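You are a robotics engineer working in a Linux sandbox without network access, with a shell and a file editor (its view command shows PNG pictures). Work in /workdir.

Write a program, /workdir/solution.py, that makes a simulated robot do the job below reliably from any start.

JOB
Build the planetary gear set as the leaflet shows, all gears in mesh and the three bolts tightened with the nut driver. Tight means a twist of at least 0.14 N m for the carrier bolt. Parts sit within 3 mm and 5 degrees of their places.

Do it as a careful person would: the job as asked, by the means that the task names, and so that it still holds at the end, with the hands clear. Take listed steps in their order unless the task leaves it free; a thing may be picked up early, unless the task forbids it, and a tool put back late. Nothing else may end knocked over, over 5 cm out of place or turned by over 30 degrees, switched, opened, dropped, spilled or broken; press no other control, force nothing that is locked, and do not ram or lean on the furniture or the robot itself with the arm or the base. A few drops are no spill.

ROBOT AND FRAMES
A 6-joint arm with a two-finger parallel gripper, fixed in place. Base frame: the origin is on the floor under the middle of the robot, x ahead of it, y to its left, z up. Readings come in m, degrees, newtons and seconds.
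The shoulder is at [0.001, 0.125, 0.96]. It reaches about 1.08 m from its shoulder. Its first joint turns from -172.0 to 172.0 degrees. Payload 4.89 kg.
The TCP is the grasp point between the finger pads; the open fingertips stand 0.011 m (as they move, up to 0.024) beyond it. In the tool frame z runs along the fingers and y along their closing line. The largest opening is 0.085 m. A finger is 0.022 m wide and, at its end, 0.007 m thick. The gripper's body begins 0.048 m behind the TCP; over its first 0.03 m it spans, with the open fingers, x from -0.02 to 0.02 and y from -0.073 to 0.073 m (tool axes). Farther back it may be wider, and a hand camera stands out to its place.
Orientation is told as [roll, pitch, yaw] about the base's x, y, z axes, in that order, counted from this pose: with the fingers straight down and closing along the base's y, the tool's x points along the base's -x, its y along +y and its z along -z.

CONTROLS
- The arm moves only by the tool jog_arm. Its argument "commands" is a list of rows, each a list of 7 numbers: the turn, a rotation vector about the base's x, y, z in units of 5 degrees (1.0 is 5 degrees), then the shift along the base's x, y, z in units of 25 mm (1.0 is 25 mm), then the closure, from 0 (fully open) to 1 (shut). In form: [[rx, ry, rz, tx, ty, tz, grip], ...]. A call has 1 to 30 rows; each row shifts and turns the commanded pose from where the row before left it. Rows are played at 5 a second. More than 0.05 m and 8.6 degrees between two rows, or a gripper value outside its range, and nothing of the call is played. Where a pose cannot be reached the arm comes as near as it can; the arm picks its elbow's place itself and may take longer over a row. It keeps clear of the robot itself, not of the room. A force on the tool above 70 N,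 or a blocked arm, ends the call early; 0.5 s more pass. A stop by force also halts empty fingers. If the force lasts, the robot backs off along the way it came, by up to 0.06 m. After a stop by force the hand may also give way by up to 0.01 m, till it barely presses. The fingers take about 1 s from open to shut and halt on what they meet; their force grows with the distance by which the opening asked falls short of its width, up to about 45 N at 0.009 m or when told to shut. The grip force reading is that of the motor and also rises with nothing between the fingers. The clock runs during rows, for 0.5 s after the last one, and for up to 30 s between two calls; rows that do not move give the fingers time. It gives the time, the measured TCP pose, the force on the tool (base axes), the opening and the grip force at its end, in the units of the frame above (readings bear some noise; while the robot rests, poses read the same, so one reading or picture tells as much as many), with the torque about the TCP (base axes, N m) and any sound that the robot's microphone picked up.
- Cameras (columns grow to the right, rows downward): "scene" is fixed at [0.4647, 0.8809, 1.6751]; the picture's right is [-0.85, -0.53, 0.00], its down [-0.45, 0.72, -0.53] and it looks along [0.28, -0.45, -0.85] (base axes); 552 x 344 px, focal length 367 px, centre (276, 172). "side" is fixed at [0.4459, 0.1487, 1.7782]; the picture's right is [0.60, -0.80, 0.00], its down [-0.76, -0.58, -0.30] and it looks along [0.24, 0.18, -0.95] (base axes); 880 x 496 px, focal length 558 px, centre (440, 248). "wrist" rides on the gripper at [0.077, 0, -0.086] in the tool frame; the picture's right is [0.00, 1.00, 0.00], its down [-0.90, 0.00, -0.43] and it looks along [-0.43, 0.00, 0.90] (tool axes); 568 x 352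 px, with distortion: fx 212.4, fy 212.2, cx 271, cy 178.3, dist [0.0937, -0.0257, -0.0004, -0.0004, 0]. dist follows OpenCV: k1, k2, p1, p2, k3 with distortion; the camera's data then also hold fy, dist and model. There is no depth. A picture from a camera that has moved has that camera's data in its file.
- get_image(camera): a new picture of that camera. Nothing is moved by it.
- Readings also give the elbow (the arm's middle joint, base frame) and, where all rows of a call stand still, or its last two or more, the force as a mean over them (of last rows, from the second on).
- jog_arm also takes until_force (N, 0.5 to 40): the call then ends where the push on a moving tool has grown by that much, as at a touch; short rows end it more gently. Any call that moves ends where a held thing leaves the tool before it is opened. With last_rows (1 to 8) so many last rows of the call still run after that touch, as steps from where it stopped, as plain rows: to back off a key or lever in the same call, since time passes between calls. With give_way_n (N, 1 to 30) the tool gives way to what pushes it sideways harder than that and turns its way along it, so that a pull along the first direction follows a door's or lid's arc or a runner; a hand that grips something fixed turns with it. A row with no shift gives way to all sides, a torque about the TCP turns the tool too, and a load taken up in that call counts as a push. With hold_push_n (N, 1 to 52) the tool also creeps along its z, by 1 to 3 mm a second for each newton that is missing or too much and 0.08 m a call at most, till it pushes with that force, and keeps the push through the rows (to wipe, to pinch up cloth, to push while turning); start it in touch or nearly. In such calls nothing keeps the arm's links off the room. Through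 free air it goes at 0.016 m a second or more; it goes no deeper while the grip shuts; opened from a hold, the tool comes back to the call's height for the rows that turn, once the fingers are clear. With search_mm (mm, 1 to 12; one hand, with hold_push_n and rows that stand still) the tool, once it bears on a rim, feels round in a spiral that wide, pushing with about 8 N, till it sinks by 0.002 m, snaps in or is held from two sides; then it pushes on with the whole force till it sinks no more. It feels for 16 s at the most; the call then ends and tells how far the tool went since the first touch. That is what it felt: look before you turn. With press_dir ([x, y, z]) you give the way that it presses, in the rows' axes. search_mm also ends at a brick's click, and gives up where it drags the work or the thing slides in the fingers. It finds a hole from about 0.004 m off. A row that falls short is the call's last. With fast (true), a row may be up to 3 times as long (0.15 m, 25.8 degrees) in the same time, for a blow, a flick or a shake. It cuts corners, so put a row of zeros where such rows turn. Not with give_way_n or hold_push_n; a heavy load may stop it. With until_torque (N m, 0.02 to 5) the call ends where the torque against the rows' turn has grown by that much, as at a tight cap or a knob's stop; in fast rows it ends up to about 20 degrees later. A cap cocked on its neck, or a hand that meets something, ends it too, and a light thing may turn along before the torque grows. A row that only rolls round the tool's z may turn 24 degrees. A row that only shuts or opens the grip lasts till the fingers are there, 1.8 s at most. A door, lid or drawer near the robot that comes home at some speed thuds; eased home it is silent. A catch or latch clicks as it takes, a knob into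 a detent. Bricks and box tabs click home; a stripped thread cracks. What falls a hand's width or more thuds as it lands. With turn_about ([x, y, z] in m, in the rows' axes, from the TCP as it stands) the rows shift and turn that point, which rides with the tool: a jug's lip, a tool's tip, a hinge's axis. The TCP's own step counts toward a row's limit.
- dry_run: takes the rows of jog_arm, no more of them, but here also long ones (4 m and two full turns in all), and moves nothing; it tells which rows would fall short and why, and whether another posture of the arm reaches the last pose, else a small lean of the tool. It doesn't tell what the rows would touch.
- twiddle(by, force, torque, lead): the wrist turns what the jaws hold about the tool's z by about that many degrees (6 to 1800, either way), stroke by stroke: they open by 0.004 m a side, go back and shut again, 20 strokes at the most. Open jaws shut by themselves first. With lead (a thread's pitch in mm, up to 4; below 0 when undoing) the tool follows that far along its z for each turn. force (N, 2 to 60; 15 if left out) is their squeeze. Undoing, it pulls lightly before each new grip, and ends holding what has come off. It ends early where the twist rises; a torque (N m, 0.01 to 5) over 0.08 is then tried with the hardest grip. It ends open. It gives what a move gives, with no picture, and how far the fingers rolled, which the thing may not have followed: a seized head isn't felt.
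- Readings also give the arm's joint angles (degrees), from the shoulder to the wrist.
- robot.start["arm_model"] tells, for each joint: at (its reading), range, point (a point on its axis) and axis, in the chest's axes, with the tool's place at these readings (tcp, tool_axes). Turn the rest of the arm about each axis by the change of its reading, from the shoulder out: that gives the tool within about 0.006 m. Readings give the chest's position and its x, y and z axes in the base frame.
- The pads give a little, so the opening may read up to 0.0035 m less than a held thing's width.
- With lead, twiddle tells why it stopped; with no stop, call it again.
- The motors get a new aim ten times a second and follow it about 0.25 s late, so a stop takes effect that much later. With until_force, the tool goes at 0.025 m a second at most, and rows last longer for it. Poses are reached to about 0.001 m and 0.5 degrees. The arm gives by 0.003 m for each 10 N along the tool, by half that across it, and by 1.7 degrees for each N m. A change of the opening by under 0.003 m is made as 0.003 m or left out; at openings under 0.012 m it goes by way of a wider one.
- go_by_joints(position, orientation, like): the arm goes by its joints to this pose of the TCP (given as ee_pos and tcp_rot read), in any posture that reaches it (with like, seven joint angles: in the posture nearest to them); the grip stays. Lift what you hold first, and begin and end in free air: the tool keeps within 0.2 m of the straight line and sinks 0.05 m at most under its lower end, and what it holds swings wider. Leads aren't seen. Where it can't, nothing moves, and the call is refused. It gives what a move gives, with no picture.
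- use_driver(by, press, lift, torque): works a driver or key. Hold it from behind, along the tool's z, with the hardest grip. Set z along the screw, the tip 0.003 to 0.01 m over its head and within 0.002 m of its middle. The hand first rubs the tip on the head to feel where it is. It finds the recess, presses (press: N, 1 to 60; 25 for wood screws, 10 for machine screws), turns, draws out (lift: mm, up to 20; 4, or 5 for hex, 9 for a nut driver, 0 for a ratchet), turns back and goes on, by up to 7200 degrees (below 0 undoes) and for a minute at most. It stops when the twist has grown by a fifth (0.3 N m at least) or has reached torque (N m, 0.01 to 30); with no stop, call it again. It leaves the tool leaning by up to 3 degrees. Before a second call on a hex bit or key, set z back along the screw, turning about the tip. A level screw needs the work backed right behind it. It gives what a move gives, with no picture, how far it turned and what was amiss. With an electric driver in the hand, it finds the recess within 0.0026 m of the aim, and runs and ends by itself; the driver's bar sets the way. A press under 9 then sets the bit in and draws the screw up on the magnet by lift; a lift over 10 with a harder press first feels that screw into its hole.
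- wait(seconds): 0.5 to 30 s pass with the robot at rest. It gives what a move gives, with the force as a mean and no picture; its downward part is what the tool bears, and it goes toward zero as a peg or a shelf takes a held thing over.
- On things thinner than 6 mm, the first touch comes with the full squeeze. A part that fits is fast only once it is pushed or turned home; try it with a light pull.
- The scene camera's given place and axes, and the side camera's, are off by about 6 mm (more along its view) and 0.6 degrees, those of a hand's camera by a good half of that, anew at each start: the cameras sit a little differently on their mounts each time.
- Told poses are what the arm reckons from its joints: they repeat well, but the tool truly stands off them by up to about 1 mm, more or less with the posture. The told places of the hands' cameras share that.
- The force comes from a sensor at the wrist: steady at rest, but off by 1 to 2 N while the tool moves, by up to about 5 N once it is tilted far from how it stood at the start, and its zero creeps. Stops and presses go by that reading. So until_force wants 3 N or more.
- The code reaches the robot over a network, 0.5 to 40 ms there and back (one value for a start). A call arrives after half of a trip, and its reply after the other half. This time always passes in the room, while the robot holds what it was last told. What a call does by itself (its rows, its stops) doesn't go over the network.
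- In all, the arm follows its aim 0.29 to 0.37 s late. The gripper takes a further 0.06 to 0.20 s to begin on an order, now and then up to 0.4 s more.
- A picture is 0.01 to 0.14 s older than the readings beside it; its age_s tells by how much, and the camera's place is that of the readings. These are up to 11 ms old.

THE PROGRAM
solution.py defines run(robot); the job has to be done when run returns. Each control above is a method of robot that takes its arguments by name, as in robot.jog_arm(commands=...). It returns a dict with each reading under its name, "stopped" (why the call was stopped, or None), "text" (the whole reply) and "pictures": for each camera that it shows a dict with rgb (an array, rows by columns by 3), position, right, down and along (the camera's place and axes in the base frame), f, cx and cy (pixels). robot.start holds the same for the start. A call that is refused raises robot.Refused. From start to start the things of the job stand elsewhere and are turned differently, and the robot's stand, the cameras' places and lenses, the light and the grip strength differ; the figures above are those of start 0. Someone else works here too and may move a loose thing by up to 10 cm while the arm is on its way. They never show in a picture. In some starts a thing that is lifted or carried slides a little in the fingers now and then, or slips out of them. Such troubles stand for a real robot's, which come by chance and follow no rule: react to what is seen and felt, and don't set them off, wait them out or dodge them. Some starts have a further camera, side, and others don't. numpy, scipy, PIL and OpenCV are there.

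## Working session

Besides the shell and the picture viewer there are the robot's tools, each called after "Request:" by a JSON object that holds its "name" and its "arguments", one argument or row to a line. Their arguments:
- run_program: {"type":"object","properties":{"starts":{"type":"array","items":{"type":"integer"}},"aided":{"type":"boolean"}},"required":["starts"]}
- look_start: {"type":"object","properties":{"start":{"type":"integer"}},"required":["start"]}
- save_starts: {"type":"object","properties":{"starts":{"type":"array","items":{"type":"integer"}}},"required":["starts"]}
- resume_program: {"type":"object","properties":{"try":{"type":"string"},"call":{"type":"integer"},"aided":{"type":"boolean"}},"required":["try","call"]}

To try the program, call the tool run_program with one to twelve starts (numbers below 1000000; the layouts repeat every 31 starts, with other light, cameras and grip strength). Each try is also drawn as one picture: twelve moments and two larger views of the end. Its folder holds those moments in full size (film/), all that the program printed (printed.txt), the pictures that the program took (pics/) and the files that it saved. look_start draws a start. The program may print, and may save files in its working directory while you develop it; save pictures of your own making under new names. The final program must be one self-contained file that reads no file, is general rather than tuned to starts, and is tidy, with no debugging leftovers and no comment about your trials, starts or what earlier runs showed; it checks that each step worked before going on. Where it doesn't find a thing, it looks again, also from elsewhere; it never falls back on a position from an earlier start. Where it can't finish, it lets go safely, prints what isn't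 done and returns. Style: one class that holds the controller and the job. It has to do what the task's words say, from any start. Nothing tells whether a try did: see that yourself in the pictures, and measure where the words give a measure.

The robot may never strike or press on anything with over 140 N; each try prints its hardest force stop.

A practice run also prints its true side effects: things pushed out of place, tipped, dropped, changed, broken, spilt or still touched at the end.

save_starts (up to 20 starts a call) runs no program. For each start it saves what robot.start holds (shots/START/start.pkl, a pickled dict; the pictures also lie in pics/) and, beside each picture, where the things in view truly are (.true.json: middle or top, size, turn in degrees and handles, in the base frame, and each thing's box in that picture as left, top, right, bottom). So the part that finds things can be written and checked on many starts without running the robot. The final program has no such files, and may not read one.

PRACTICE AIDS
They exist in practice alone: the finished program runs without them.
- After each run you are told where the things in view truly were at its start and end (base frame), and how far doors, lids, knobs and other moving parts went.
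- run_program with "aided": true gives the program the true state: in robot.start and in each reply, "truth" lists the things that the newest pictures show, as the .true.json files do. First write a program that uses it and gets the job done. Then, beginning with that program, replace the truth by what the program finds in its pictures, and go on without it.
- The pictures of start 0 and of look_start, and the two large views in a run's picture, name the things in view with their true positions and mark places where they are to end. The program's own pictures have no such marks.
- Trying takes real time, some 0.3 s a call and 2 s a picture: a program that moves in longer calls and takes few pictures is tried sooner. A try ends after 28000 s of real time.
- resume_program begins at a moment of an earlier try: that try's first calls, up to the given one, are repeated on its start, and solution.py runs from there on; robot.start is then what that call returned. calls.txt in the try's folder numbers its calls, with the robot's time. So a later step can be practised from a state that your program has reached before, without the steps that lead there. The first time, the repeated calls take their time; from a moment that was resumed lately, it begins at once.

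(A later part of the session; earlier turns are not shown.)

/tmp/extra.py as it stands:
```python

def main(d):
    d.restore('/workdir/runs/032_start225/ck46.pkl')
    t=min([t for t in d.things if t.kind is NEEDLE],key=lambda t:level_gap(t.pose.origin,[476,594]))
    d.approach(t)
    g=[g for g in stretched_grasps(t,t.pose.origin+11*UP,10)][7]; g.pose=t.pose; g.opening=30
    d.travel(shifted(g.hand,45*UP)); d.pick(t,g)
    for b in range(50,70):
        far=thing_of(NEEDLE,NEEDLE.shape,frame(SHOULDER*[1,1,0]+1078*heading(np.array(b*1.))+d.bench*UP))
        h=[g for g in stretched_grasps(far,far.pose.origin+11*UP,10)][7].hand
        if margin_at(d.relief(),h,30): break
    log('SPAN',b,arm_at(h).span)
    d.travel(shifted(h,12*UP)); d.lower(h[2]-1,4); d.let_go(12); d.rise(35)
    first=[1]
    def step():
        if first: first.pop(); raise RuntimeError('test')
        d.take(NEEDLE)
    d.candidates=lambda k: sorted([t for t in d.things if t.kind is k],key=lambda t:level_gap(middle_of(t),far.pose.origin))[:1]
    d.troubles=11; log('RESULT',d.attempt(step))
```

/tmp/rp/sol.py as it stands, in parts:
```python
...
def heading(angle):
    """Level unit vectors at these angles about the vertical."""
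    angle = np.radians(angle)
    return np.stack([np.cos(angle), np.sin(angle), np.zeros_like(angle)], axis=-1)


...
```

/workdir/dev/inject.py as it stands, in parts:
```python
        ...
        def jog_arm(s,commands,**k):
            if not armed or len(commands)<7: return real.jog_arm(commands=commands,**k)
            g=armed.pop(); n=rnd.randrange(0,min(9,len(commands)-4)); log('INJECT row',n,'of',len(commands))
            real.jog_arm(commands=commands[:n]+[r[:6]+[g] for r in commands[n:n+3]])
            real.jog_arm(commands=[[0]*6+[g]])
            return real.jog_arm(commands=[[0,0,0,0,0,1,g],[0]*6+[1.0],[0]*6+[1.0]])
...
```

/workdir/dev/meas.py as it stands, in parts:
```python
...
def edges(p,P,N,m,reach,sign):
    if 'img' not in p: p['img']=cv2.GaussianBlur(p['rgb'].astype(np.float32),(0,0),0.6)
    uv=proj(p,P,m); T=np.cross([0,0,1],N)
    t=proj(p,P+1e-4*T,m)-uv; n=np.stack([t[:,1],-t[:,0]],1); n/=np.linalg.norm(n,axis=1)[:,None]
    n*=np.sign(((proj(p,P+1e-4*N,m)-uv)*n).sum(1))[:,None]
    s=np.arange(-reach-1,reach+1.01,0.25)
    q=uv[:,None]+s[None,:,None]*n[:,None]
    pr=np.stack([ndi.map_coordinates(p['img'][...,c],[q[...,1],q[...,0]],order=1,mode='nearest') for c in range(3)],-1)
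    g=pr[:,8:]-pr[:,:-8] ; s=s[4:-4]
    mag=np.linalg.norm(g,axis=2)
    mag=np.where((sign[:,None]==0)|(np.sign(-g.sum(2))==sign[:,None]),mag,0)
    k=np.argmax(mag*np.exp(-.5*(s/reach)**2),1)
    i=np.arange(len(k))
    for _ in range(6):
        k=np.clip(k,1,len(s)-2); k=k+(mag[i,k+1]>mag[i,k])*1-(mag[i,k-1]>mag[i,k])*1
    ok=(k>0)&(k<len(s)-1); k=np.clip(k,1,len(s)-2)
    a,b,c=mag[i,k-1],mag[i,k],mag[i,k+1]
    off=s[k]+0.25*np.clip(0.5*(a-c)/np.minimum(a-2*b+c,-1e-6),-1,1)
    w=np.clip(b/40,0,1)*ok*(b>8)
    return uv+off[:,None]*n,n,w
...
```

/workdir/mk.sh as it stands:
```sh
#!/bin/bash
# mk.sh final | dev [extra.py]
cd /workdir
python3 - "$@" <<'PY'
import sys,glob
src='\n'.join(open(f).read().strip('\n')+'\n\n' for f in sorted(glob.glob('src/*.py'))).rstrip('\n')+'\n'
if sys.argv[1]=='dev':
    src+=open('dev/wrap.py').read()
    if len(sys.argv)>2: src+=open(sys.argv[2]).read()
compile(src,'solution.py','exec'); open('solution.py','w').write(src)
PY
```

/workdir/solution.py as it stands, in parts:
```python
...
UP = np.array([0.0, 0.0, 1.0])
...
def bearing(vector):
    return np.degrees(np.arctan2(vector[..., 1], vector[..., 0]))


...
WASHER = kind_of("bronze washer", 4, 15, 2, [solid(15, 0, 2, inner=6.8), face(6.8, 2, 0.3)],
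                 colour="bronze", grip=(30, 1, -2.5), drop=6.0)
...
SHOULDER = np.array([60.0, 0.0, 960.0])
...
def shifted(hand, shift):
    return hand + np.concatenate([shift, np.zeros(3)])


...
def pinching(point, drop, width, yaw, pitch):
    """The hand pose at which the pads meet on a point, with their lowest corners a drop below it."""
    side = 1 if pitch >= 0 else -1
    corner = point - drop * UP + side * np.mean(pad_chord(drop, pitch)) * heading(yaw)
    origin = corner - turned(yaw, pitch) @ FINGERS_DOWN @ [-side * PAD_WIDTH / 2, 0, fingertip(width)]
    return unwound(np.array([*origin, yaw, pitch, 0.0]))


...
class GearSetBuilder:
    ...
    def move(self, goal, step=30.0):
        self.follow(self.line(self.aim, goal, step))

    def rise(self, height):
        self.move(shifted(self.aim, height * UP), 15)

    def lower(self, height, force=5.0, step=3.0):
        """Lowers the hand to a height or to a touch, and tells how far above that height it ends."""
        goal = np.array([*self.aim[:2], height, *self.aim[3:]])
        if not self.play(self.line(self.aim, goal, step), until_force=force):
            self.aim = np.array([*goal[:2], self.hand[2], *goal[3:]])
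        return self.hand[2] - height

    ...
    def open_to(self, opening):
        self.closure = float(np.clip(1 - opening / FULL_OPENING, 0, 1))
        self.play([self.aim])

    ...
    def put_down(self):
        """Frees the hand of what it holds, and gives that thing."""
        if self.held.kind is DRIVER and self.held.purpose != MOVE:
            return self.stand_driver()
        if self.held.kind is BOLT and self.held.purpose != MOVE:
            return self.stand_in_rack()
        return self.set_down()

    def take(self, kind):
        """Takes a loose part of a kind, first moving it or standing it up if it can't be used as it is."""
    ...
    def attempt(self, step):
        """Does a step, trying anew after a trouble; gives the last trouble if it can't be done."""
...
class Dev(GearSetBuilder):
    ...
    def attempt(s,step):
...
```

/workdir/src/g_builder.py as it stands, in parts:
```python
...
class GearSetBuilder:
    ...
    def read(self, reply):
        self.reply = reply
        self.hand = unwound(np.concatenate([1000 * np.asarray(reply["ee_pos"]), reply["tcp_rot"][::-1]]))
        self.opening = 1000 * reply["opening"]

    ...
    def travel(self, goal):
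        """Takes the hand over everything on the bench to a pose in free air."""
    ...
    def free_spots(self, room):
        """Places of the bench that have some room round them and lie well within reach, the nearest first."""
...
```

```bash
cd /workdir && cat src/e_robot.py src/f_grasps.py; bash dev/seg.sh 036_start232 296 300 170; grep -h -A5 "PICK.*bronze washer.* 76[0-4]\.[0-9]* " runs/0[12]*/log.txt runs/03[0-4]*/log.txt | grep -A1 "until_force" | grep "jog 1 " | sed 's/  */ /g' | cut -c1-150
```

```text
# ---------------------------------------------------------------- the arm and the room that it needs

SHOULDER = np.array([60.0, 0.0, 960.0])
UPPER_ARM, FOREARM, WRIST_OFFSET, WRIST_LINK, TOOL_LENGTH = 425.0, 392.0, 134.0, 100.0, 242.0
LINK_RADIUS, HOUSING = 62.0, 26.0
FULL_SPAN = UPPER_ARM + FOREARM
FULL_OPENING, PAD_WIDTH = 85.0, 22.0
MARGINS = (2, 4, 8, 14, 22)


def arm_at(hand):
    """How far the arm is stretched at a hand pose, the angles of its end joints and the middles of its links."""
    tool = hand_frame(hand)
    wrist = tool.origin - TOOL_LENGTH * tool.axes[:, 2]
    swing = bearing(wrist - SHOULDER) - np.degrees(np.arcsin(WRIST_OFFSET / max(level_gap(wrist, SHOULDER), WRIST_OFFSET)))
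    side = heading(swing + 90)
    link = unit(np.cross(tool.axes[:, 2], side))
    end = wrist - WRIST_LINK * link - WRIST_OFFSET * side
    span = np.linalg.norm(end - SHOULDER)
    inward = unit(SHOULDER - end)
    bend = np.arccos(np.clip((FOREARM ** 2 + span ** 2 - UPPER_ARM ** 2) / (2 * FOREARM * span), -1, 1))
    forearm = np.cos(bend) * inward + np.sin(bend) * np.cross(side, inward)
    links = np.vstack([wrist - np.outer([0, 0.5 * WRIST_LINK, WRIST_LINK, WRIST_LINK + HOUSING], link),
                       wrist + np.outer([50, -HOUSING], tool.axes[:, 2]),
                       end + np.outer([0.5 * WRIST_OFFSET, -HOUSING], side),
                       end + np.outer([-HOUSING, *range(0, 251, 50)], forearm)])
    return Record(span=span, swing=swing, twist=bearing(-link @ tool.axes * [1, -1, 1]), links=links)


def reachable(hand, reserve=4.0):
    arm = arm_at(hand)
    return (190 + 10 * reserve < arm.span < FULL_SPAN - reserve
            and abs(arm.twist) < 172 - 2 * reserve and abs(arm.swing) < 165)


def unwound(hand):
    """The same hand pose, with the yaw at which the last joint takes it."""
    arm = arm_at(hand)
    yaw = arm.swing - arm.twist
    return np.array([*hand[:3], yaw + wrap(hand[3] - yaw), *hand[4:]])


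def hand_at(pose):
    """The hand pose of a tool frame."""
    angles = Rotation.from_matrix(pose.axes @ FINGERS_DOWN).as_euler("xyz", degrees=True)
    return unwound(np.concatenate([pose.origin, angles[::-1]]))


def hand_holding(grip, pose):
    """The hand pose that brings a part to a pose, given the part's pose in the tool frame."""
    return hand_at(compose(pose, relative(grip, frame(ORIGIN))))


def upright_pitch(grip):
    """The pitch of the hand at which a held part is upright."""
    return hand_holding(grip, frame(ORIGIN))[4]


def shifted(hand, shift):
    return hand + np.concatenate([shift, np.zeros(3)])


def orbited(hand, point, turn):
    """A hand pose, carried round the vertical through a point."""
    return unwound(np.array([*(point + turned(turn) @ (hand[:3] - point)), hand[3] + turn, *hand[4:]]))


def within_reach(hand):
    """A hand pose, drawn in toward the shoulder if the arm would be fully stretched there."""
    for _ in range(12):
        if arm_at(shifted(hand, 15 * UP)).span > FULL_SPAN - 4:
            hand = shifted(hand, 6 * heading(bearing(SHOULDER - hand[:3])))
    return hand


def fingertip(opening):
    """How far the fingertips stand beyond the TCP; they swing on an arc."""
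    return float(np.interp(opening, [0, 13, 26, 38, 51, 68, 85], [23.8, 24.1, 23.6, 22.5, 20.6, 16.7, 10.9]))


def loft(first, second, counts):
    """Points that fill the body between two rectangles, each given as (x from, x to, y from, y to, z)."""
    layers = np.linspace(first, second, counts[2])
    return np.vstack([corners(np.linspace(*row[:2], counts[0]), np.linspace(*row[2:4], counts[1]), row[4:]) for row in layers])


@functools.lru_cache(maxsize=None)
def gripper(opening):
    """The fingers and the rest of the hand as convex sets of points in the tool frame."""
    tip, half = fingertip(opening), opening / 2
    knuckle = (-15, 15, half, half + 23, tip - 40)
    joint = (-21, 21, max(half - 12, 0), half + 35, tip - 58)
    finger = [loft((-11, 11, half, half + 7, tip), (-11, 11, half, half + 8, tip - 40), (6, 3, 9)),
              loft((-8, 8, half + 1, half + 11, tip - 8), knuckle, (4, 3, 7))]
    linkage = [loft(knuckle, joint, (4, 4, 3)), loft(joint, (-21, 21, 0, half + 35, -78), (4, 6, 4))]
    sides = np.array([[1, 1, 1], [1, -1, 1]])
    return Record(
        fingers=[side * points for side in sides for points in finger],
        linkage=[side * points for side in sides for points in linkage],
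        body=np.vstack([*(circle(41, z, 20) for z in range(-85, -190, -13)),
                        loft((-54, -35, -20, 20, -83), (-54, -35, -20, 20, -128), (2, 4, 4)),
                        loft((62, 90, -14, 14, -80), (72, 100, -14, 14, -115), (3, 3, 4))]))


def relief_of(chart, surroundings, things):
    """The heights of everything on the bench, widened by each of the margins and by the arm's radius."""
    heights = surroundings.copy()
    solids = [points for thing in things for points in bodies(thing.shape, thing.pose)]
    for points in sorted(solids, key=lambda points: points[:, 2].max()):
        cv2.fillConvexPoly(heights, cv2.convexHull(cells_of(chart, points)), float(points[:, 2].max()))
    heights = np.maximum(heights, surroundings)
    sizes = [2 * int(margin / chart.cell) + 1 for margin in (*MARGINS, LINK_RADIUS)]
    return Record(chart=chart, layers=[cv2.dilate(heights, cv2.getStructuringElement(cv2.MORPH_ELLIPSE, (size, size)))
                                       for size in sizes])


def lift_needed(relief, hand, opening, level, load=()):
    """How far a hand, with the points of its load, has to rise to keep the margin of this level."""
    tool, parts = hand_frame(hand), gripper(round(opening))
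    groups = [(to_world(tool, np.vstack([*parts.fingers, *load])), level),
              (to_world(tool, np.vstack([*parts.linkage, parts.body])) - 4 * UP, min(level + 2, len(MARGINS) - 1)),
              (arm_at(hand).links - LINK_RADIUS * UP, -1)]
    return max((look_up(relief.chart, relief.layers[layer], points) - points[:, 2]).max() for points, layer in groups)


def margin_at(relief, hand, opening):
    """The widest margin that a hand keeps on its way down to a pose, or 0 if it can't get there."""
    margin = 0
    if reachable(hand) and reachable(shifted(hand, 60 * UP)):
        for level, width in enumerate(MARGINS[:-1]):
            if lift_needed(relief, hand, opening, level) > 0:
                break
            margin = width
    return margin


def crowding(thing, hand, opening):
    """A measure of how near the hand comes to the round pieces of a thing; a touch counts as 1."""
    parts = gripper(round(opening))
    points = to_world(relative(thing.pose, hand_frame(hand)), np.vstack([*parts.fingers, *parts.linkage, parts.body]))
    total = 0.0
    for piece in (piece for piece in thing.shape if piece.bottom is not None and piece.radius):
        radii = level_gap(points, piece.middle)
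        total += np.exp(-np.max([radii - piece.radius, piece.inner - radii, points[:, 2] - piece.top], axis=0).min() / 3)
    return total


def pad_chord(drop, pitch):
    """Where a level line, at a height above a pad's lowest corner, enters and leaves the pad."""
    tilt = np.radians(max(abs(pitch), 1e-3))
    behind = drop * np.tan(tilt)
    return -behind, min(drop / np.tan(tilt), PAD_WIDTH / np.cos(tilt) - behind)


def pinching(point, drop, width, yaw, pitch):
    """The hand pose at which the pads meet on a point, with their lowest corners a drop below it."""
    side = 1 if pitch >= 0 else -1
    corner = point - drop * UP + side * np.mean(pad_chord(drop, pitch)) * heading(yaw)
    origin = corner - turned(yaw, pitch) @ FINGERS_DOWN @ [-side * PAD_WIDTH / 2, 0, fingertip(width)]
    return unwound(np.array([*origin, yaw, pitch, 0.0]))


def path_between(start, goal, height_needed):
    """Hand poses that lead from one to another over everything in between, or None.

    Where the straight way is out of reach, the path bulges in or out, and the hand stands upright on the way.
    """
    middle = (start + goal) / 2
    inward = unit((SHOULDER - middle[:3]) * [1, 1, 0])
    for righting, bulge in itertools.product((0, 1), (0, 60, 140, -80, 240, -200)):
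        length = level_gap(start, goal) + np.pi * abs(bulge)
        turn = np.linalg.norm(goal[3:] - start[3:]) + np.pi * righting * np.abs([start[4:], goal[4:]]).max()
        shares = np.linspace(0, 1, 2 + int(max(length / 30, turn / 7.5)))[:, None]
        path = start + shares * (goal - start)
        path[:, :3] += bulge * np.sin(np.pi * shares) * inward
        path[:, 4:] *= 1 - righting * np.sin(np.pi * shares)
        heights = np.array([max(hand[2], height_needed(hand)) for hand in path])
        steps = np.abs(np.arange(len(path))[:, None] - np.arange(len(path)))
        path[:, 2] = (heights - 15 * np.maximum(steps - 1, 0)).max(axis=1)
        twists = [arm_at(hand).twist for hand in path]
        if all(reachable(hand, 0) for hand in path) and np.abs(np.diff(twists)).max() < 90:
            return path
    return None

# ---------------------------------------------------------------- ways to take a part

FIT, RAISE, MOVE = "fit", "raise", "move"


def grasp_of(thing, purpose, cost, point, drop, yaw, pitch, width=None):
    """A way to take a thing: to fit it, to raise it upright or only to move it to a better place."""
    width = width or thing.kind.grip[0]
    hand = pinching(point, drop, width, yaw, pitch)
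    cost += 0.02 * abs(wrap(yaw - bearing(point - SHOULDER))) + 0.5 * (pitch < 0)
    return Record(purpose=purpose, cost=cost, point=point, hand=hand, width=width)


def leaning(pose, lean):
    """The pose of a driver in its stand, tipped toward the shoulder."""
    axis = heading(bearing(pose.origin - SHOULDER) - 90)
    return nudged(pose, np.concatenate([ORIGIN, lean * axis]), pose.origin + 16 * UP)


def upright_grasps(thing, floor):
    kind, spin = thing.kind, spin_of(thing.pose)
    _, contact, tips = kind.grip
    point = to_world(thing.pose, contact * UP)
    drop = min(contact - tips, point[2] - floor + (0.9 if kind is WASHER else -0.3))
    for lean, turn in itertools.product((2, 4) if kind is DRIVER else (), (90, -90)):
        grasp, pose = grasp_of(thing, FIT, 15 * lean, point, drop, bearing(point - SHOULDER) + turn, 0), leaning(thing.pose, lean)
        yield changed(grasp, pose=pose, point=to_world(pose, contact * UP),
                      hand=hand_holding(relative(hand_frame(grasp.hand), thing.pose), pose))
    for yaw in spin + np.arange(0, 360, 15 if kind is RING else 12):
        if kind is RING:
            yield from (grasp_of(thing, purpose, cost, point + RING_WALL * heading(yaw + turn), drop, yaw, pitch)
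                        for turn in (90, -90) for purpose, cost, pitch in ((FIT, 0, 0), (MOVE, 200, 20), (MOVE, 200, -20)))
            continue
        for pitch in (0, 8, -8, 16, -16, 25, -25, 33, -33, 40, -40, 46):
            direct = abs(pitch) < (20 if kind is WASHER else 1)
            yield grasp_of(thing, FIT if direct else MOVE, abs(pitch) + 200 * (not direct), point,
                           drop if direct else min(drop + 2, point[2] - floor - 1, contact - 6.5 * (kind is PLATE)), yaw, pitch)
    if kind in (NEEDLE, PLANET):
        yield from stretched_grasps(thing, point, point[2] - floor - 1)


def stretched_grasps(thing, point, drop):
    """Ways to take a thing at the very end of the arm's reach, with only the leading corners of the pads."""
    yaw = bearing(SHOULDER - point) + 14
    for pitch, short in itertools.product((48, 52), (0, 4, 8, 11, 14)):
        yield grasp_of(thing, MOVE, 200 + pitch + 5 * short, point + short * heading(yaw), drop, yaw, pitch)


def fallen_grasps(thing, floor):
    """Ways to take a tilted thing, with the closing line across its axis, so that it can be set down level."""
    for grasp in upright_grasps(thing, floor):
        skew = abs(heading(grasp.hand[3] + 90) @ thing.pose.axes[:, 2])
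        pitch = upright_pitch(relative(hand_frame(grasp.hand), thing.pose))
        if skew < 0.2 and abs(pitch) < 45:
            yield changed(grasp, purpose=MOVE, cost=100 * skew + abs(pitch) + abs(grasp.hand[4]) / 2)


def inverted_grasps(thing, floor):
    point = to_world(thing.pose, 21 * UP)
    for yaw, pitch in itertools.product(np.arange(0, 360, 12), (0, 15, -15, 30, -30, 42)):
        yield grasp_of(thing, MOVE, 200 + abs(pitch), point, point[2] - floor - 1, yaw, pitch)


def side_grasps(thing, floor):
    kind, ends = thing.kind, [thing.pose]
    if kind is NEEDLE:
        ends.append(compose(thing.pose, frame(kind.height * UP, turned(pitch=180))))
    for pose in ends:
        yaw = bearing(pose.axes[:, 2])
        edge = to_world(pose, kind.side_grip * UP)
        depth = min(edge[2] - floor - 1, kind.radius - 0.5, 10)
        ways = [(RAISE, 160 - pitch, 0, pitch) for pitch in (60, 53, 46)]
        ways += [(MOVE, 200 + abs(pitch) + abs(wrap(turn, 180)), turn, pitch)
                 for turn in (0, 15, -15, 30, -30, 180, 165, 195, 150, 210) for pitch in (0, 15, -15, 28, -28, 38, -38, 45)]
        for (purpose, cost, turn, pitch), drop in itertools.product(ways, (depth, depth - 2)):
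            behind, ahead = pad_chord(drop, pitch)
            point = edge + ((ahead - behind) / 2 - 2 * (purpose == MOVE) - 0.2 * abs(wrap(turn, 180))) * heading(yaw)
            grasp = grasp_of(thing, purpose, cost + 3 * (depth - drop), point, drop, yaw + turn, pitch)
            yield changed(grasp, pose=pose)
        crosswise = (90, 100, 80, -90, -100, -80) if kind.height < 30 else ()
        for turn, pitch in itertools.product(crosswise, (0, 15, -15, 28, -28, 38, -38, 45)):
            yield grasp_of(thing, MOVE, 250 + abs(pitch) + 2 * abs(abs(turn) - 90), middle_of(thing), depth,
                           yaw + turn, pitch, kind.height)


def best_grasp(thing, floor, relief):
    """The cheapest way to take a thing that keeps clear of all else, or None."""
    lean = lean_of(thing.pose)
    ways = upright_grasps if lean < 45 else side_grasps if lean < 135 else inverted_grasps
    if thing.fallen and lean < 50:
        ways = fallen_grasps
    best = None
    for grasp in sorted(ways(thing, floor), key=lambda grasp: grasp.cost):
        if best and grasp.cost >= best.cost:
            break
        for play, penalty in ((12, 0), (6, 8)):
            margin = margin_at(relief, grasp.hand, grasp.width + play)
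            cost = grasp.cost + penalty + {2: 12, 4: 5, 8: 1, 14: 0}.get(margin, np.inf)
            if cost < (best.cost if best else np.inf):
                best = Record(**{"pose": thing.pose, **vars(grasp), "cost": cost, "opening": grasp.width + play})
    return best
 #296 2 [621.6 431. 807.5] [0. 0.1 0.1] F [-0.6, 0.1, -0.5] M [-0.02, -0.09, 0.01] op 41.6 0.1 
 #297 16 {5.0} [621.6 431.4 762.5] [0. 0.1 0.1] F [-0.4, 0.3, -0.6] M [-0.05, -0.07, 0.01] op 41.6 0.0 
 #298 1 [621.7 431.3 763.4] [0. 0. 0.1] F [-0.5, -0.1, 1.3] M [-0.04, -0.11, -0.01] op 29.6 34.9 
 #299 3 [621.3 431.1 777.7] [0. 0.1 0.1] F [-0.6, 0.3, -1.3] M [-0.05, -0.11, 0.0] op 29.6 35.2 
 #300 13 [680.5 254.5 826.4] [22. -0.1 -0.2] F [-0.6, 0.6, -0.9] M [-0.1, -0.08, 0.0] op 29.6 34.5 
 #299 jog 1 t=692 [660.2 111.3 764.4] [12.1 0. 0. ] F [0.5, 0.3, 2.5] M [-0.03, 0.08, 0.03] op 29.1 31.5 
 #510 jog 1 t=1133 [659.3 110.5 766.5] [10.4 0. -0.1] F [0.3, 0.8, 0.8] M [-0.09, 0.01, 0.03] op 0.0 22.3 stopped in row 1: the held thing left the to
 #559 jog 1 t=1233 [660. 113.9 764.8] [10.6 0. -0.3] F [0.4, 1.1, 2.1] M [-0.07, 0.02, 0.03] op 28.8 32.6 
```

```bash
cd /workdir && cat dev/res.sh; grep "^CK" runs/036_start232/log.txt | head -5; cat > /tmp/body.py <<'E'
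    import random
    rnd=random.Random(1); res={}
    def tw():
        d.robot.get_image(camera='wrist')
        T=[np.array(t['centre'])*1000 for t in d.robot.truth if 'washer' in t['name'] and t['centre'][2]<0.745]
        return T[0]
    w=[t for t in d.things if t.kind is WASHER][0]
    d.attempt(lambda: d.take(WASHER)); d.put_down()
    for rep in range(6):
      for name,deep,close,slow in (('cur',0.9,0,0),('deep',2.0,0,0),('shallow',0.0,0,0),('soft',0.9,26.5,0),('slow',0.9,0,1)):
        c=tw(); c[2]=d.bench+1; c[:2]+=[rnd.gauss(0,.6),rnd.gauss(0,.6)]
        pitch=(0,0,8)[rep%3]
        h=pinching(c,1+deep,30,bearing(c-SHOULDER)+rnd.uniform(-30,30),pitch)
        d.open_to(42); d.move(shifted(h,15*UP)); d.lower(h[2]); z0=d.hand[2]
        if slow:
            for o in (38,34,30,26): d.open_to(o)
        d.open_to(close); z1=d.hand[2]; F=d.reply['contact_force'][2]; g=d.reply['grasp_force']
        d.rise(15); ok=d.opening>25
        if ok: d.move(shifted(h,3*UP))
        d.open_to(42); d.rise(35)
        res.setdefault(name,[]).append('%s p%d %.1f %.1f g%.0f'%('OK' if ok else '--',pitch,z0,z1,g))
    for k,v in res.items(): print(k,' | '.join(v))
E
bash dev/res.sh 036_start232 287 /tmp/body.py; tail -32 solution.py | head -8
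```

```text
#!/bin/bash
# res.sh RUN CALL [extra body file]: dev build which resumes from a checkpoint
cd /workdir; R=runs/$1; { echo; echo "def main(d):"; echo "    d.restore('/workdir/$R/ck$2.pkl')"; if [ -n "$3" ]; then sed 's/^/    /' $3; else echo "    d.build()"; fi; } > /tmp/extra.py; ./mk.sh dev /tmp/extra.py; echo $R
CK 49
CK 68
CK 262
CK 287
CK 308
runs/036_start232
    if d.attempt(lambda: d.take(kind)): log('DROPTEST no take'); return
    hand=d.aim.copy(); hand[4:]=0; hand[3]=bearing(at-SHOULDER) if yaw is None else yaw
    hand=shifted(hand,(at-to_world(compose(hand_frame(hand),d.held.grip),kind.middle*UP))*[1,1,0])
    d.travel(shifted(d.landing(unwound(hand)),height*UP)); d.let_go(14); d.robot.wait(seconds=2)
    d.slip=Record(kind=kind,place=np.array([*d.hand[:2],d.bench])+[40,30,0]); first=[1]
    def step():
        if first: first.pop(); raise RuntimeError('test drop')
        d.take(kind)Traceback (most recent call last):
  File "<stdin>", line 6, in <module>
  File "solution.py", line 1956
    real.jog_arm(commands=commands[:n]+[r[:6]+[g] for r in commands[n:n+3]])
IndentationError: unexpected indent
```

```bash
cd /workdir && sed -i 's/^    //' /tmp/body.py && sed -i 's/^w=\[t for.*/d.travel(np.array([621,431,830,35,0,0.]))/; /^d.attempt(lambda: d.take(WASHER))/d' /tmp/body.py && bash dev/res.sh 036_start232 287 /tmp/body.py
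```

```text
runs/036_start232
```

Request:
{"name": "resume_program", "arguments": {
  "try": "runs/036_start232",
  "call": 287,
  "aided": true
}}

```text
start 232: the program ran to its end; ended at 653 s after 24 calls; force stops 0; side effects: none; picture: runs/037_start232/film.png
truly, at the start (base frame, m): planet carrier middle [0.606, 0.268, 0.757], turned 177.0 degrees; bronze thrust washer middle [0.569, 0.565, 0.759], turned -89.0 degrees; bronze thrust washer middle [0.57, 0.517, 0.759], turned -89.0 degrees; bronze thrust washer middle [0.57, 0.469, 0.759], turned -89.0 degrees; bronze thrust washer middle [0.571, 0.421, 0.759], turned -89.0 degrees; needle bearing middle [0.431, 0.551, 0.749], turned -153.0 degrees; planet gear middle [0.485, 0.326, 0.749], turned 76.0 degrees; needle bearing middle [0.783, 0.407, 0.749], turned -36.0 degrees; planet gear middle [0.585, -0.189, 0.749], turned -129.0 degrees; needle bearing middle [0.42, 0.428, 0.749], turned 37.0 degrees; planet gear middle [0.525, -0.12, 0.749], turned -176.0 degrees; sun gear middle [0.665, 0.404, 0.768], turned -53.0 degrees; ring gear middle [0.645, 0.077, 0.756], turned -54.0 degrees; carrier plate middle [0.799, 0.581, 0.75], turned 84.0 degrees; thrust bearing middle [0.479, -0.002, 0.745], turned -140.0 degrees; carrier bolt middle [0.473, 0.143, 0.747], turned 28.0 degrees
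truly, at the end (base frame, m): planet carrier middle [0.606, 0.268, 0.757], turned 177.0 degrees; bronze thrust washer middle [0.564, 0.271, 0.751], turned 142.0 degrees; bronze thrust washer middle [0.628, 0.303, 0.751], turned -119.0 degrees; bronze thrust washer middle [0.622, 0.431, 0.741], turned -95.0 degrees; bronze thrust washer middle [0.606, 0.268, 0.751], turned -113.0 degrees; needle bearing middle [0.431, 0.551, 0.749], turned -153.0 degrees; planet gear middle [0.485, 0.326, 0.749], turned 76.0 degrees; needle bearing middle [0.783, 0.407, 0.749], turned -36.0 degrees; planet gear middle [0.585, -0.189, 0.749], turned -129.0 degrees; needle bearing middle [0.42, 0.428, 0.749], turned 37.0 degrees; planet gear middle [0.525, -0.12, 0.749], turned -176.0 degrees; sun gear middle [0.667, 0.404, 0.768], turned -53.0 degrees; ring gear middle [0.645, 0.077, 0.756], turned -54.0 degrees; carrier plate middle [0.799, 0.581, 0.75], turned 84.0 degrees; thrust bearing middle [0.479, -0.002, 0.745], turned -140.0 degrees; carrier bolt middle [0.473, 0.143, 0.747], turned 28.0 degrees
^^^^^^^^^^^^^^^
  File "solution.py", line 1127, in move
    self.follow(self.line(self.aim, goal, step))
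    ~~~~~~~~~~~^^^^^^^^^^^^^^^^^^^^^^^^^^^^^^^^^
  File "solution.py", line 1122, in follow
    raise RuntimeError("the arm was stopped on its way")
RuntimeError: the arm was stopped on its way
```

```bash
cd /workdir && python3 - <<'E'
s=open('/tmp/body.py').read()
s=s.replace("for rep in range(6):","""for _ in range(6):
    c=tw(); c[2]=d.bench+1; h=pinching(c,1.9,30,0,0); d.open_to(42); d.move(shifted(h,45*UP)); d.lower(h[2]); d.open_to(0); d.rise(70)
    if d.opening>25: break
p=d.free_spots(70)[0]; h[:2]=p[:2]; d.travel(shifted(h,30*UP)); d.move(shifted(h,3*UP)); d.open_to(42); d.rise(35)
for rep in range(6):""")
open('/tmp/body.py','w').write(s)
E
bash dev/res.sh 036_start232 287 /tmp/body.py
```

```text
runs/036_start232
```

Request:
{"name": "resume_program", "arguments": {
  "try": "runs/036_start232",
  "call": 287,
  "aided": true
}}

```text
start 232: the program ran to its end; ended at 636 s after 8 calls; force stops 0; side effects: none; picture: runs/038_start232/film.png
truly, at the start (base frame, m): planet carrier middle [0.606, 0.268, 0.757], turned 177.0 degrees; bronze thrust washer middle [0.569, 0.565, 0.759], turned -89.0 degrees; bronze thrust washer middle [0.57, 0.517, 0.759], turned -89.0 degrees; bronze thrust washer middle [0.57, 0.469, 0.759], turned -89.0 degrees; bronze thrust washer middle [0.571, 0.421, 0.759], turned -89.0 degrees; needle bearing middle [0.431, 0.551, 0.749], turned -153.0 degrees; planet gear middle [0.485, 0.326, 0.749], turned 76.0 degrees; needle bearing middle [0.783, 0.407, 0.749], turned -36.0 degrees; planet gear middle [0.585, -0.189, 0.749], turned -129.0 degrees; needle bearing middle [0.42, 0.428, 0.749], turned 37.0 degrees; planet gear middle [0.525, -0.12, 0.749], turned -176.0 degrees; sun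 gear middle [0.665, 0.404, 0.768], turned -53.0 degrees; ring gear middle [0.645, 0.077, 0.756], turned -54.0 degrees; carrier plate middle [0.799, 0.581, 0.75], turned 84.0 degrees; thrust bearing middle [0.479, -0.002, 0.745], turned -140.0 degrees; carrier bolt middle [0.473, 0.143, 0.747], turned 28.0 degrees
truly, at the end (base frame, m): planet carrier middle [0.606, 0.268, 0.757], turned 177.0 degrees; bronze thrust washer middle [0.564, 0.271, 0.751], turned 142.0 degrees; bronze thrust washer middle [0.628, 0.303, 0.751], turned -119.0 degrees; bronze thrust washer middle [0.621, 0.431, 0.741], turned -97.0 degrees; bronze thrust washer middle [0.606, 0.268, 0.751], turned -113.0 degrees; needle bearing middle [0.431, 0.551, 0.749], turned -153.0 degrees; planet gear middle [0.485, 0.326, 0.749], turned 76.0 degrees; needle bearing middle [0.783, 0.407, 0.749], turned -36.0 degrees; planet gear middle [0.585, -0.189, 0.749], turned -129.0 degrees; needle bearing middle [0.42, 0.428, 0.749], turned 37.0 degrees; planet gear middle [0.525, -0.12, 0.749], turned -176.0 degrees; sun gear middle [0.665, 0.404, 0.768], turned -53.0 degrees; ring gear middle [0.645, 0.077, 0.756], turned -54.0 degrees; carrier plate middle [0.799, 0.581, 0.75], turned 84.0 degrees; thrust bearing middle [0.479, -0.002, 0.745], turned -140.0 degrees; carrier bolt middle [0.473, 0.143, 0.747], turned 28.0 degrees
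^^^^^^^^^^^^^^^
  File "solution.py", line 1127, in move
    self.follow(self.line(self.aim, goal, step))
    ~~~~~~~~~~~^^^^^^^^^^^^^^^^^^^^^^^^^^^^^^^^^
  File "solution.py", line 1122, in follow
    raise RuntimeError("the arm was stopped on its way")
RuntimeError: the arm was stopped on its way
```

```bash
cd /workdir && grep "#" runs/038_start232/log.txt | tail -3 | sed 's/  */ /g' | cut -c1-190;  grep "#" runs/037_start232/log.txt | tail -14 | sed 's/  */ /g' | cut -c1-190; sed -i '1i d.follow=lambda path: d.play([*path,path[-1]]) or d.play(d.line(d.aim,path[-1],15)+[path[-1]])' /tmp/body.py; bash dev/res.sh 036_start232 287 /tmp/body.py
```

```text
 #292 jog 16 {'until_force': 5.0} t=634 [620.9 431.1 762.8] [-0.1 0.2 0. ] F [-0.4, 0.1, -0.3] M [-0.02, -0.06, 0.02] op 41.6 0.0 
 #293 jog 1 t=635 [621.2 431.1 763.9] [0. 0.2 0.1] F [-0.4, 0.2, 2.1] M [-0.04, -0.07, 0.02] op 29.3 34.6 
 #294 jog 6 t=636 [620.6 430.9 780.1] [-0.1 0.2 0. ] F [-0.6, 0.7, -0.9] M [-0.1, -0.09, 0.0] op 0.0 25.6 stopped in row 2: the held thing left the tool 
 #295 jog 1 t=635 [621.9 432.3 790.6] [53.2 -0.1 0.3] F [-0.5, -0.2, -1.3] M [0.03, -0.08, 0.01] op 42.0 0.0 
 #296 jog 4 t=636 [621.6 432.2 825.3] [53.2 -0.1 0.3] F [-0.7, 0.2, -1.3] M [-0.04, -0.09, 0.01] op 42.0 0.1 
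 #298 jog 1 t=637 [621.6 432.2 825.4] [53.2 -0.1 0.3] F [-0.6, 0.3, -1.3] M [-0.04, -0.08, 0.0] op 42.0 0.0 
 #299 jog 4 t=639 [620.8 431.8 775.9] [34.7 0.1 0.3] F [-0.6, 0.5, -0.6] M [-0.1, -0.09, 0.01] op 42.0 0.0 
 #300 jog 6 {'until_force': 5.0} t=640 [621.3 432.2 774.3] [34.7 0.1 0.2] F [-0.3, 0.4, 0.2] M [-0.04, -0.1, 0.03] op 42.0 0.1 stopped in row 4: FORCE 
 #301 jog 1 t=642 [621.2 432.2 774.1] [34.7 0. 0.2] F [-0.5, 0.6, -0.3] M [-0.08, -0.08, 0.02] op 0.0 27.9 
 #302 jog 3 t=643 [621.2 431.9 789.1] [34.7 0. 0.2] F [-0.4, 0.5, -1.3] M [-0.06, -0.06, 0.0] op 0.0 27.5 
 #303 jog 1 t=644 [621.2 431.9 789.2] [34.7 0. 0.2] F [-0.3, 0.5, -1.5] M [-0.07, -0.05, 0.0] op 42.0 0.0 
 #304 jog 4 t=646 [620.9 431.7 824.3] [34.7 0. 0.2] F [-0.5, 0.1, -1.1] M [-0.03, -0.07, 0.0] op 42.0 0.1 
 #306 jog 1 t=647 [621. 431.8 824.3] [34.7 0. 0.2] F [-0.9, 0.1, -1.0] M [-0.02, -0.13, 0.0] op 42.0 0.0 
 #307 jog 4 t=648 [620.4 430.4 778. ] [13.1 0.2 0.2] F [-0.5, 0.3, -0.4] M [-0.05, -0.08, 0.01] op 42.0 0.1 
 #308 jog 6 {'until_force': 5.0} t=650 [620.9 430.6 763.2] [13.2 0.2 0.2] F [-0.6, 0.1, -0.2] M [-0.02, -0.08, 0.01] op 42.0 0.1 
 #309 jog 1 t=652 [621. 430.4 765.6] [13.2 0. 0.2] F [-0.3, 0.3, 0.3] M [-0.06, -0.07, -0.01] op 0.0 24.6 stopped in row 1: the held thing left the tool 
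 #310 jog 3 t=652 [620.5 430.2 779.4] [13.2 0. 0.2] F [-0.4, 0.5, -1.2] M [-0.07, -0.07, -0.01] op 0.0 28.7 stopped in row 3: the held thing left the tool 
runs/036_start232
```

Request:
{"name": "resume_program", "arguments": {
  "try": "runs/036_start232",
  "call": 287,
  "aided": true
}}

```text
start 232: the program ran to its end; ended at 1030 s after 312 calls; force stops 1, the hardest at 70 N; side effects: none; picture: runs/039_start232/film.png
truly, at the start (base frame, m): planet carrier middle [0.606, 0.268, 0.757], turned 177.0 degrees; bronze thrust washer middle [0.569, 0.565, 0.759], turned -89.0 degrees; bronze thrust washer middle [0.57, 0.517, 0.759], turned -89.0 degrees; bronze thrust washer middle [0.57, 0.469, 0.759], turned -89.0 degrees; bronze thrust washer middle [0.571, 0.421, 0.759], turned -89.0 degrees; needle bearing middle [0.431, 0.551, 0.749], turned -153.0 degrees; planet gear middle [0.485, 0.326, 0.749], turned 76.0 degrees; needle bearing middle [0.783, 0.407, 0.749], turned -36.0 degrees; planet gear middle [0.585, -0.189, 0.749], turned -129.0 degrees; needle bearing middle [0.42, 0.428, 0.749], turned 37.0 degrees; planet gear middle [0.525, -0.12, 0.749], turned -176.0 degrees; sun gear middle [0.665, 0.404, 0.768], turned -53.0 degrees; ring gear middle [0.645, 0.077, 0.756], turned -54.0 degrees; carrier plate middle [0.799, 0.581, 0.75], turned 84.0 degrees; thrust bearing middle [0.479, -0.002, 0.745], turned -140.0 degrees; carrier bolt middle [0.473, 0.143, 0.747], turned 28.0 degrees
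truly, at the end (base frame, m): planet carrier middle [0.606, 0.268, 0.757], turned 177.0 degrees; bronze thrust washer middle [0.564, 0.271, 0.751], turned 142.0 degrees; bronze thrust washer middle [0.628, 0.303, 0.751], turned -119.0 degrees; bronze thrust washer middle [0.71, 0.453, 0.741], turned -115.0 degrees; bronze thrust washer middle [0.606, 0.268, 0.751], turned -113.0 degrees; needle bearing middle [0.431, 0.551, 0.749], turned -153.0 degrees; planet gear middle [0.485, 0.326, 0.749], turned 76.0 degrees; needle bearing middle [0.783, 0.407, 0.749], turned -36.0 degrees; planet gear middle [0.585, -0.189, 0.749], turned -129.0 degrees; needle bearing middle [0.42, 0.428, 0.749], turned 37.0 degrees; planet gear middle [0.525, -0.12, 0.749], turned -176.0 degrees; sun gear middle [0.665, 0.404, 0.768], turned -53.0 degrees; ring gear middle [0.645, 0.077, 0.756], turned -54.0 degrees; carrier plate middle [0.746, 0.587, 0.75], turned 82.0 degrees; thrust bearing middle [0.479, -0.002, 0.745], turned -140.0 degrees; carrier bolt middle [0.473, 0.143, 0.747], turned 28.0 degrees
cur -- p0 762.4 765.6 g26 | -- p0 762.3 765.7 g25 | -- p8 763.9 766.7 g25 | OK p0 762.3 763.6 g35 | -- p0 762.0 765.8 g26 | -- p8 763.6 766.9 g25
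deep OK p0 762.2 763.4 g35 | -- p0 762.0 765.9 g25 | -- p8 763.5 766.9 g25 | -- p0 762.1 763.6 g34 | OK p0 762.0 763.8 g35 | -- p8 763.2 766.5 g24
shallow OK p0 763.4 763.5 g35 | -- p0 763.3 765.6 g25 | -- p8 764.7 766.6 g24 | -- p0 763.0 765.7 g25 | -- p0 763.7 765.6 g25 | -- p8 764.6 766.6 g28
soft OK p0 762.7 763.5 g20 | OK p0 762.6 765.4 g0 | OK p8 764.0 765.7 g0 | OK p0 762.7 765.5 g0 | OK p0 762.5 765.7 g0 | OK p8 763.7 765.8 g1
slow OK p0 762.8 763.4 g33 | OK p0 762.3 763.7 g34 | -- p8 763.5 766.6 g25 | OK p0 762.3 763.5 g34 | OK p0 762.1 763.5 g34 | -- p8 763.8 766.8 g28
```

```bash
cd /workdir && grep -B2 -i "70 N\|force on\|backed" runs/039_start232/log.txt | sed 's/  */ /g' | cut -c1-220 | head; python3 - <<'E'
s=open('/tmp/body.py').read()
s=s[:s.index("for _ in range(6):")]+"""for _ in range(6):
    c=tw(); c[2]=d.bench+1; h=pinching(c,1.9,30,0,0); d.open_to(42); d.move(shifted(h,45*UP)); d.lower(h[2])
    for o in (38,34,30,26,0): d.open_to(o)
    d.rise(70)
    if d.opening>25: break
p=d.free_spots(90)[0]; print(p); h[:2]=p[:2]; d.travel(shifted(h,30*UP)); d.move(shifted(h,3*UP)); d.open_to(42); d.rise(35)
for rep in range(6):
  for name,deep,steps,pitch,past in (('slow',0.9,(38,34,30,26),0,0),('34',0.9,(34,),0,0),('36-31-26',0.9,(36,31,26),0,0),('slowdeep',2.2,(38,34,30,26),0,0),('slowhigh',-0.1,(38,34,30,26),0,0),('p8',0.9,(38,34,30,26),8,2),('p16',0.9,(38,34,30,26),16,1.5)):
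    c=tw(); c[2]=d.bench-deep; c[:2]+=[rnd.gauss(0,.6),rnd.gauss(0,.6)]
    yaw=bearing(c-SHOULDER)+rnd.uniform(-60,60)
    h=pinching(c+past*heading(yaw),0.01,30,yaw,pitch)
    d.open_to(42); d.move(shifted(h,15*UP)); d.lower(h[2]); z0=d.hand[2]
    for o in steps: d.open_to(o)
    d.open_to(0); z1=d.hand[2]; g=d.reply['grasp_force']
    d.rise(15); d.rise(30); ok=d.opening>25
    if ok: d.move(shifted(np.array([*p[:2],*h[2:]]),3*UP))
    d.open_to(42); d.move(shifted(h,40*UP))
    res.setdefault(name,[]).append('%s %.1f %.1f g%.0f'%('OK' if ok else '--',z0,z1,g))
for k,v in res.items(): print(k,' | '.join(v))
"""
open('/tmp/body.py','w').write(s)
E
bash dev/res.sh 036_start232 287 /tmp/body.py
```

```text
 #291 jog 6 t=630 [620.3 431.3 807.3] [-0.1 0.3 0.2] F [-0.2, 0.5, -0.2] M [-0.08, -0.04, 0.01] op 41.6 0.1 
 #292 jog 16 {'until_force': 5.0} t=634 [620.6 431.2 763.1] [-0.1 0.2 0.2] F [-0.6, -0.2, -0.2] M [0.01, -0.09, 0.01] op 41.6 0.2 
 #293 jog 1 t=635 [620.6 431.7 765.7] [-0.1 0.2 0.2] F [-1.7, 0.1, 2.6] M [-0.04, -0.11, 0.0] op 0.0 24.7 stopped in row 1: the force on the tool passed its limit at 70 N (the readings are from after the stop) 
runs/036_start232
```

Request:
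{"name": "resume_program", "arguments": {
  "try": "runs/036_start232",
  "call": 287,
  "aided": true
}}

```text
start 232: the program ran to its end; ended at 1418 s after 587 calls; force stops 0; side effects: none; picture: runs/040_start232/film.png
truly, at the start (base frame, m): planet carrier middle [0.606, 0.268, 0.757], turned 177.0 degrees; bronze thrust washer middle [0.569, 0.565, 0.759], turned -89.0 degrees; bronze thrust washer middle [0.57, 0.517, 0.759], turned -89.0 degrees; bronze thrust washer middle [0.57, 0.469, 0.759], turned -89.0 degrees; bronze thrust washer middle [0.571, 0.421, 0.759], turned -89.0 degrees; needle bearing middle [0.431, 0.551, 0.749], turned -153.0 degrees; planet gear middle [0.485, 0.326, 0.749], turned 76.0 degrees; needle bearing middle [0.783, 0.407, 0.749], turned -36.0 degrees; planet gear middle [0.585, -0.189, 0.749], turned -129.0 degrees; needle bearing middle [0.42, 0.428, 0.749], turned 37.0 degrees; planet gear middle [0.525, -0.12, 0.749], turned -176.0 degrees; sun gear middle [0.665, 0.404, 0.768], turned -53.0 degrees; ring gear middle [0.645, 0.077, 0.756], turned -54.0 degrees; carrier plate middle [0.799, 0.581, 0.75], turned 84.0 degrees; thrust bearing middle [0.479, -0.002, 0.745], turned -140.0 degrees; carrier bolt middle [0.473, 0.143, 0.747], turned 28.0 degrees
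truly, at the end (base frame, m): planet carrier middle [0.606, 0.268, 0.757], turned 177.0 degrees; bronze thrust washer middle [0.564, 0.271, 0.751], turned 142.0 degrees; bronze thrust washer middle [0.628, 0.303, 0.751], turned -119.0 degrees; bronze thrust washer middle [0.737, -0.251, 0.741], turned -120.0 degrees; bronze thrust washer middle [0.606, 0.268, 0.751], turned -113.0 degrees; needle bearing middle [0.431, 0.551, 0.749], turned -153.0 degrees; planet gear middle [0.485, 0.326, 0.749], turned 76.0 degrees; needle bearing middle [0.783, 0.407, 0.749], turned -36.0 degrees; planet gear middle [0.585, -0.189, 0.749], turned -129.0 degrees; needle bearing middle [0.42, 0.428, 0.749], turned 37.0 degrees; planet gear middle [0.525, -0.12, 0.749], turned -176.0 degrees; sun gear middle [0.665, 0.404, 0.768], turned -53.0 degrees; ring gear middle [0.645, 0.077, 0.756], turned -54.0 degrees; carrier plate middle [0.799, 0.581, 0.75], turned 84.0 degrees; thrust bearing middle [0.479, -0.002, 0.745], turned -140.0 degrees; carrier bolt middle [0.473, 0.143, 0.747], turned 28.0 degrees
[ 740.   -250.    739.95]
slow -- 762.1 765.7 g24 | -- 762.0 765.8 g24 | -- 762.1 765.6 g25 | OK 762.4 763.5 g33 | OK 762.6 763.5 g34 | OK 762.6 763.4 g34
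34 OK 762.0 763.5 g33 | OK 762.2 763.5 g33 | OK 762.8 763.6 g35 | -- 762.3 765.8 g25 | -- 762.5 765.7 g25 | -- 762.4 765.6 g25
36-31-26 OK 762.1 763.4 g34 | -- 762.3 763.4 g33 | -- 762.3 765.6 g24 | -- 762.4 765.4 g24 | OK 762.9 763.6 g34 | -- 762.2 765.7 g12
slowdeep OK 762.1 763.6 g33 | -- 762.0 763.5 g34 | -- 762.0 763.5 g34 | OK 762.0 763.6 g34 | -- 762.1 765.7 g25 | OK 762.0 763.7 g34
slowhigh -- 763.6 763.8 g33 | -- 763.8 765.8 g25 | -- 763.7 765.7 g25 | -- 764.5 765.6 g25 | -- 763.4 765.6 g25 | -- 763.1 765.6 g26
p8 -- 764.3 766.5 g28 | OK 763.4 764.5 g34 | -- 764.2 766.7 g25 | OK 763.9 765.0 g33 | -- 763.9 766.9 g25 | OK 763.9 764.7 g33
p16 -- 764.6 767.3 g26 | -- 764.2 767.5 g24 | -- 764.4 767.8 g28 | OK 764.0 765.8 g34 | -- 764.4 767.7 g25 | -- 765.0 767.5 g25
```

```bash
cd /workdir && python3 - <<'E'
s=open('/tmp/body.py').read()
s=s[:s.index("for rep in range(6):")]+"""for rep in range(7):
  for name,op,deep,steps in (('d3',34,3,(0,)),('d6',34,6,(0,)),('d3soft',34,3,(27,)),('d6soft',34,6,(27,)),('d3ramp',36,3,None),('d6ramp',36,6,None)):
    c=tw(); c[2]=d.bench; c[:2]+=[rnd.gauss(0,.5),rnd.gauss(0,.5)]
    yaw=bearing(c-SHOULDER)+rnd.uniform(-60,60)
    h=pinching(c,0.01,30,yaw,0)
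    d.open_to(op); d.move(shifted(h,8*UP)); d.move(shifted(h,-deep*UP),3); z0=d.hand[2]; F=d.reply['contact_force'][2]
    if steps:
        for o in steps: d.open_to(o)
    else:
        d.closure=1-24/85; d.read(d.robot.jog_arm(commands=[[0]*6+[1-o/85] for o in range(35,23,-1)]))
    z1=d.hand[2]; g=d.reply['grasp_force']
    d.move(shifted(h,6*UP),3); d.open_to(0); d.rise(30); ok=d.opening>25
    if ok: d.move(shifted(np.array([*p[:2],*h[2:]]),3*UP))
    d.open_to(42); d.move(shifted(h,40*UP))
    res.setdefault(name,[]).append('%s F%.0f %.1f g%.0f'%('OK' if ok else '--',F,z1,g))
for k,v in res.items(): print(k,' | '.join(v))
"""
open('/tmp/body.py','w').write(s)
E
bash dev/res.sh 036_start232 287 /tmp/body.py
```

```text
runs/036_start232
```

Request:
{"name": "resume_program", "arguments": {
  "try": "runs/036_start232",
  "call": 287,
  "aided": true
}}

```text
start 232: the program ran to its end; ended at 1296 s after 447 calls; force stops 7, the hardest at 132 N; side effects: gs driver block was pushed out of place; picture: runs/041_start232/film.png
truly, at the start (base frame, m): planet carrier middle [0.606, 0.268, 0.757], turned 177.0 degrees; bronze thrust washer middle [0.569, 0.565, 0.759], turned -89.0 degrees; bronze thrust washer middle [0.57, 0.517, 0.759], turned -89.0 degrees; bronze thrust washer middle [0.57, 0.469, 0.759], turned -89.0 degrees; bronze thrust washer middle [0.571, 0.421, 0.759], turned -89.0 degrees; needle bearing middle [0.431, 0.551, 0.749], turned -153.0 degrees; planet gear middle [0.485, 0.326, 0.749], turned 76.0 degrees; needle bearing middle [0.783, 0.407, 0.749], turned -36.0 degrees; planet gear middle [0.585, -0.189, 0.749], turned -129.0 degrees; needle bearing middle [0.42, 0.428, 0.749], turned 37.0 degrees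; planet gear middle [0.525, -0.12, 0.749], turned -176.0 degrees; sun gear middle [0.665, 0.404, 0.768], turned -53.0 degrees; ring gear middle [0.645, 0.077, 0.756], turned -54.0 degrees; carrier plate middle [0.799, 0.581, 0.75], turned 84.0 degrees; thrust bearing middle [0.479, -0.002, 0.745], turned -140.0 degrees; carrier bolt middle [0.473, 0.143, 0.747], turned 28.0 degrees
truly, at the end (base frame, m): planet carrier middle [0.618, 0.348, 0.757], turned -152.0 degrees; bronze thrust washer middle [0.582, 0.328, 0.751], turned 172.0 degrees; bronze thrust washer middle [0.618, 0.389, 0.751], turned -91.0 degrees; bronze thrust washer middle [0.655, 0.424, 0.741], turned -107.0 degrees; bronze thrust washer middle [0.617, 0.347, 0.751], turned -85.0 degrees; needle bearing middle [0.431, 0.551, 0.749], turned -153.0 degrees; planet gear middle [0.485, 0.326, 0.749], turned 76.0 degrees; needle bearing middle [0.783, 0.407, 0.749], turned -36.0 degrees; planet gear middle [0.585, -0.189, 0.749], turned -129.0 degrees; needle bearing middle [0.42, 0.428, 0.749], turned 37.0 degrees; planet gear middle [0.525, -0.12, 0.749], turned -176.0 degrees; sun gear middle [0.685, 0.467, 0.768], turned -91.0 degrees; ring gear middle [0.613, 0.118, 0.756], turned -54.0 degrees; carrier plate middle [0.799, 0.581, 0.75], turned 84.0 degrees; thrust bearing middle [0.479, -0.002, 0.745], turned -140.0 degrees; carrier bolt middle [0.473, 0.143, 0.747], turned 28.0 degrees
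[ 740.   -250.    739.95]
d3 -- F11 765.7 g25 | -- F26 766.1 g0 | -- F24 765.7 g28 | -- F31 767.6 g0 | -- F29 775.6 g27 | -- F7 763.4 g35 | -- F25 772.6 g25
d6 -- F29 765.5 g25 | -- F28 773.8 g26 | -- F35 775.2 g29 | -- F32 773.6 g28 | -- F36 773.6 g25 | -- F29 772.3 g24 | -- F30 766.3 g0
d3soft -- F26 773.0 g7 | -- F26 772.9 g7 | -- F12 765.9 g2 | -- F23 772.9 g4 | -- F13 765.5 g3 | -- F24 772.0 g5 | -- F25 771.7 g7
d6soft -- F31 772.8 g4 | -- F29 772.9 g5 | -- F31 772.6 g5 | -- F17 765.4 g2 | -- F31 772.9 g6 | -- F32 774.3 g3 | -- F29 771.7 g7
d3ramp -- F25 773.0 g6 | -- F26 773.3 g8 | -- F27 773.1 g8 | -- F25 773.1 g6 | -- F23 773.2 g6 | -- F22 772.1 g7 | -- F22 771.9 g6
d6ramp -- F30 765.4 g1 | -- F34 772.9 g10 | -- F20 766.0 g6 | -- F35 773.0 g10 | -- F28 773.0 g6 | -- F28 771.7 g7 | -- F42 780.3 g7
```

```bash
cd /workdir && grep "#" runs/041_start232/log.txt | head -60 | grep "jog 6 t" | sed 's/  */ /g' | cut -c1-170 | head -8; grep "#" runs/040_start232/log.txt | grep -n " -2[45][0-9]\.[0-9 ]* *80" | head -2 | cut -c1-140; sed -n '1,3p;286,290p' runs/040_start232/calls.txt | cut -c1-100; wc -l runs/040_start232/calls.txt
```

```text
24:   #313 jog 4  t=671 [ 740.6 -249.3  800. ] [ 0.2 -0.1  0.1] F [-0.5, 0.5, -1.2] M [-0.09, -0.09, 0.01] op 41.6 0.0    
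25:   #315 jog 1  t=672 [ 740.5 -249.3  800. ] [ 0.2 -0.1  0.1] F [-0.4, 0.5, -1.4] M [-0.09, -0.07, 0.0] op 41.6 0.0    
1 0.9 s jog_arm
2 3.9 s jog_arm
3 3.9 s get_image
286 621.1 s jog_arm
287 622.9 s jog_arm
288 622.9 s get_image
289 626.6 s jog_arm
290 626.6 s get_image
874 runs/040_start232/calls.txt
```

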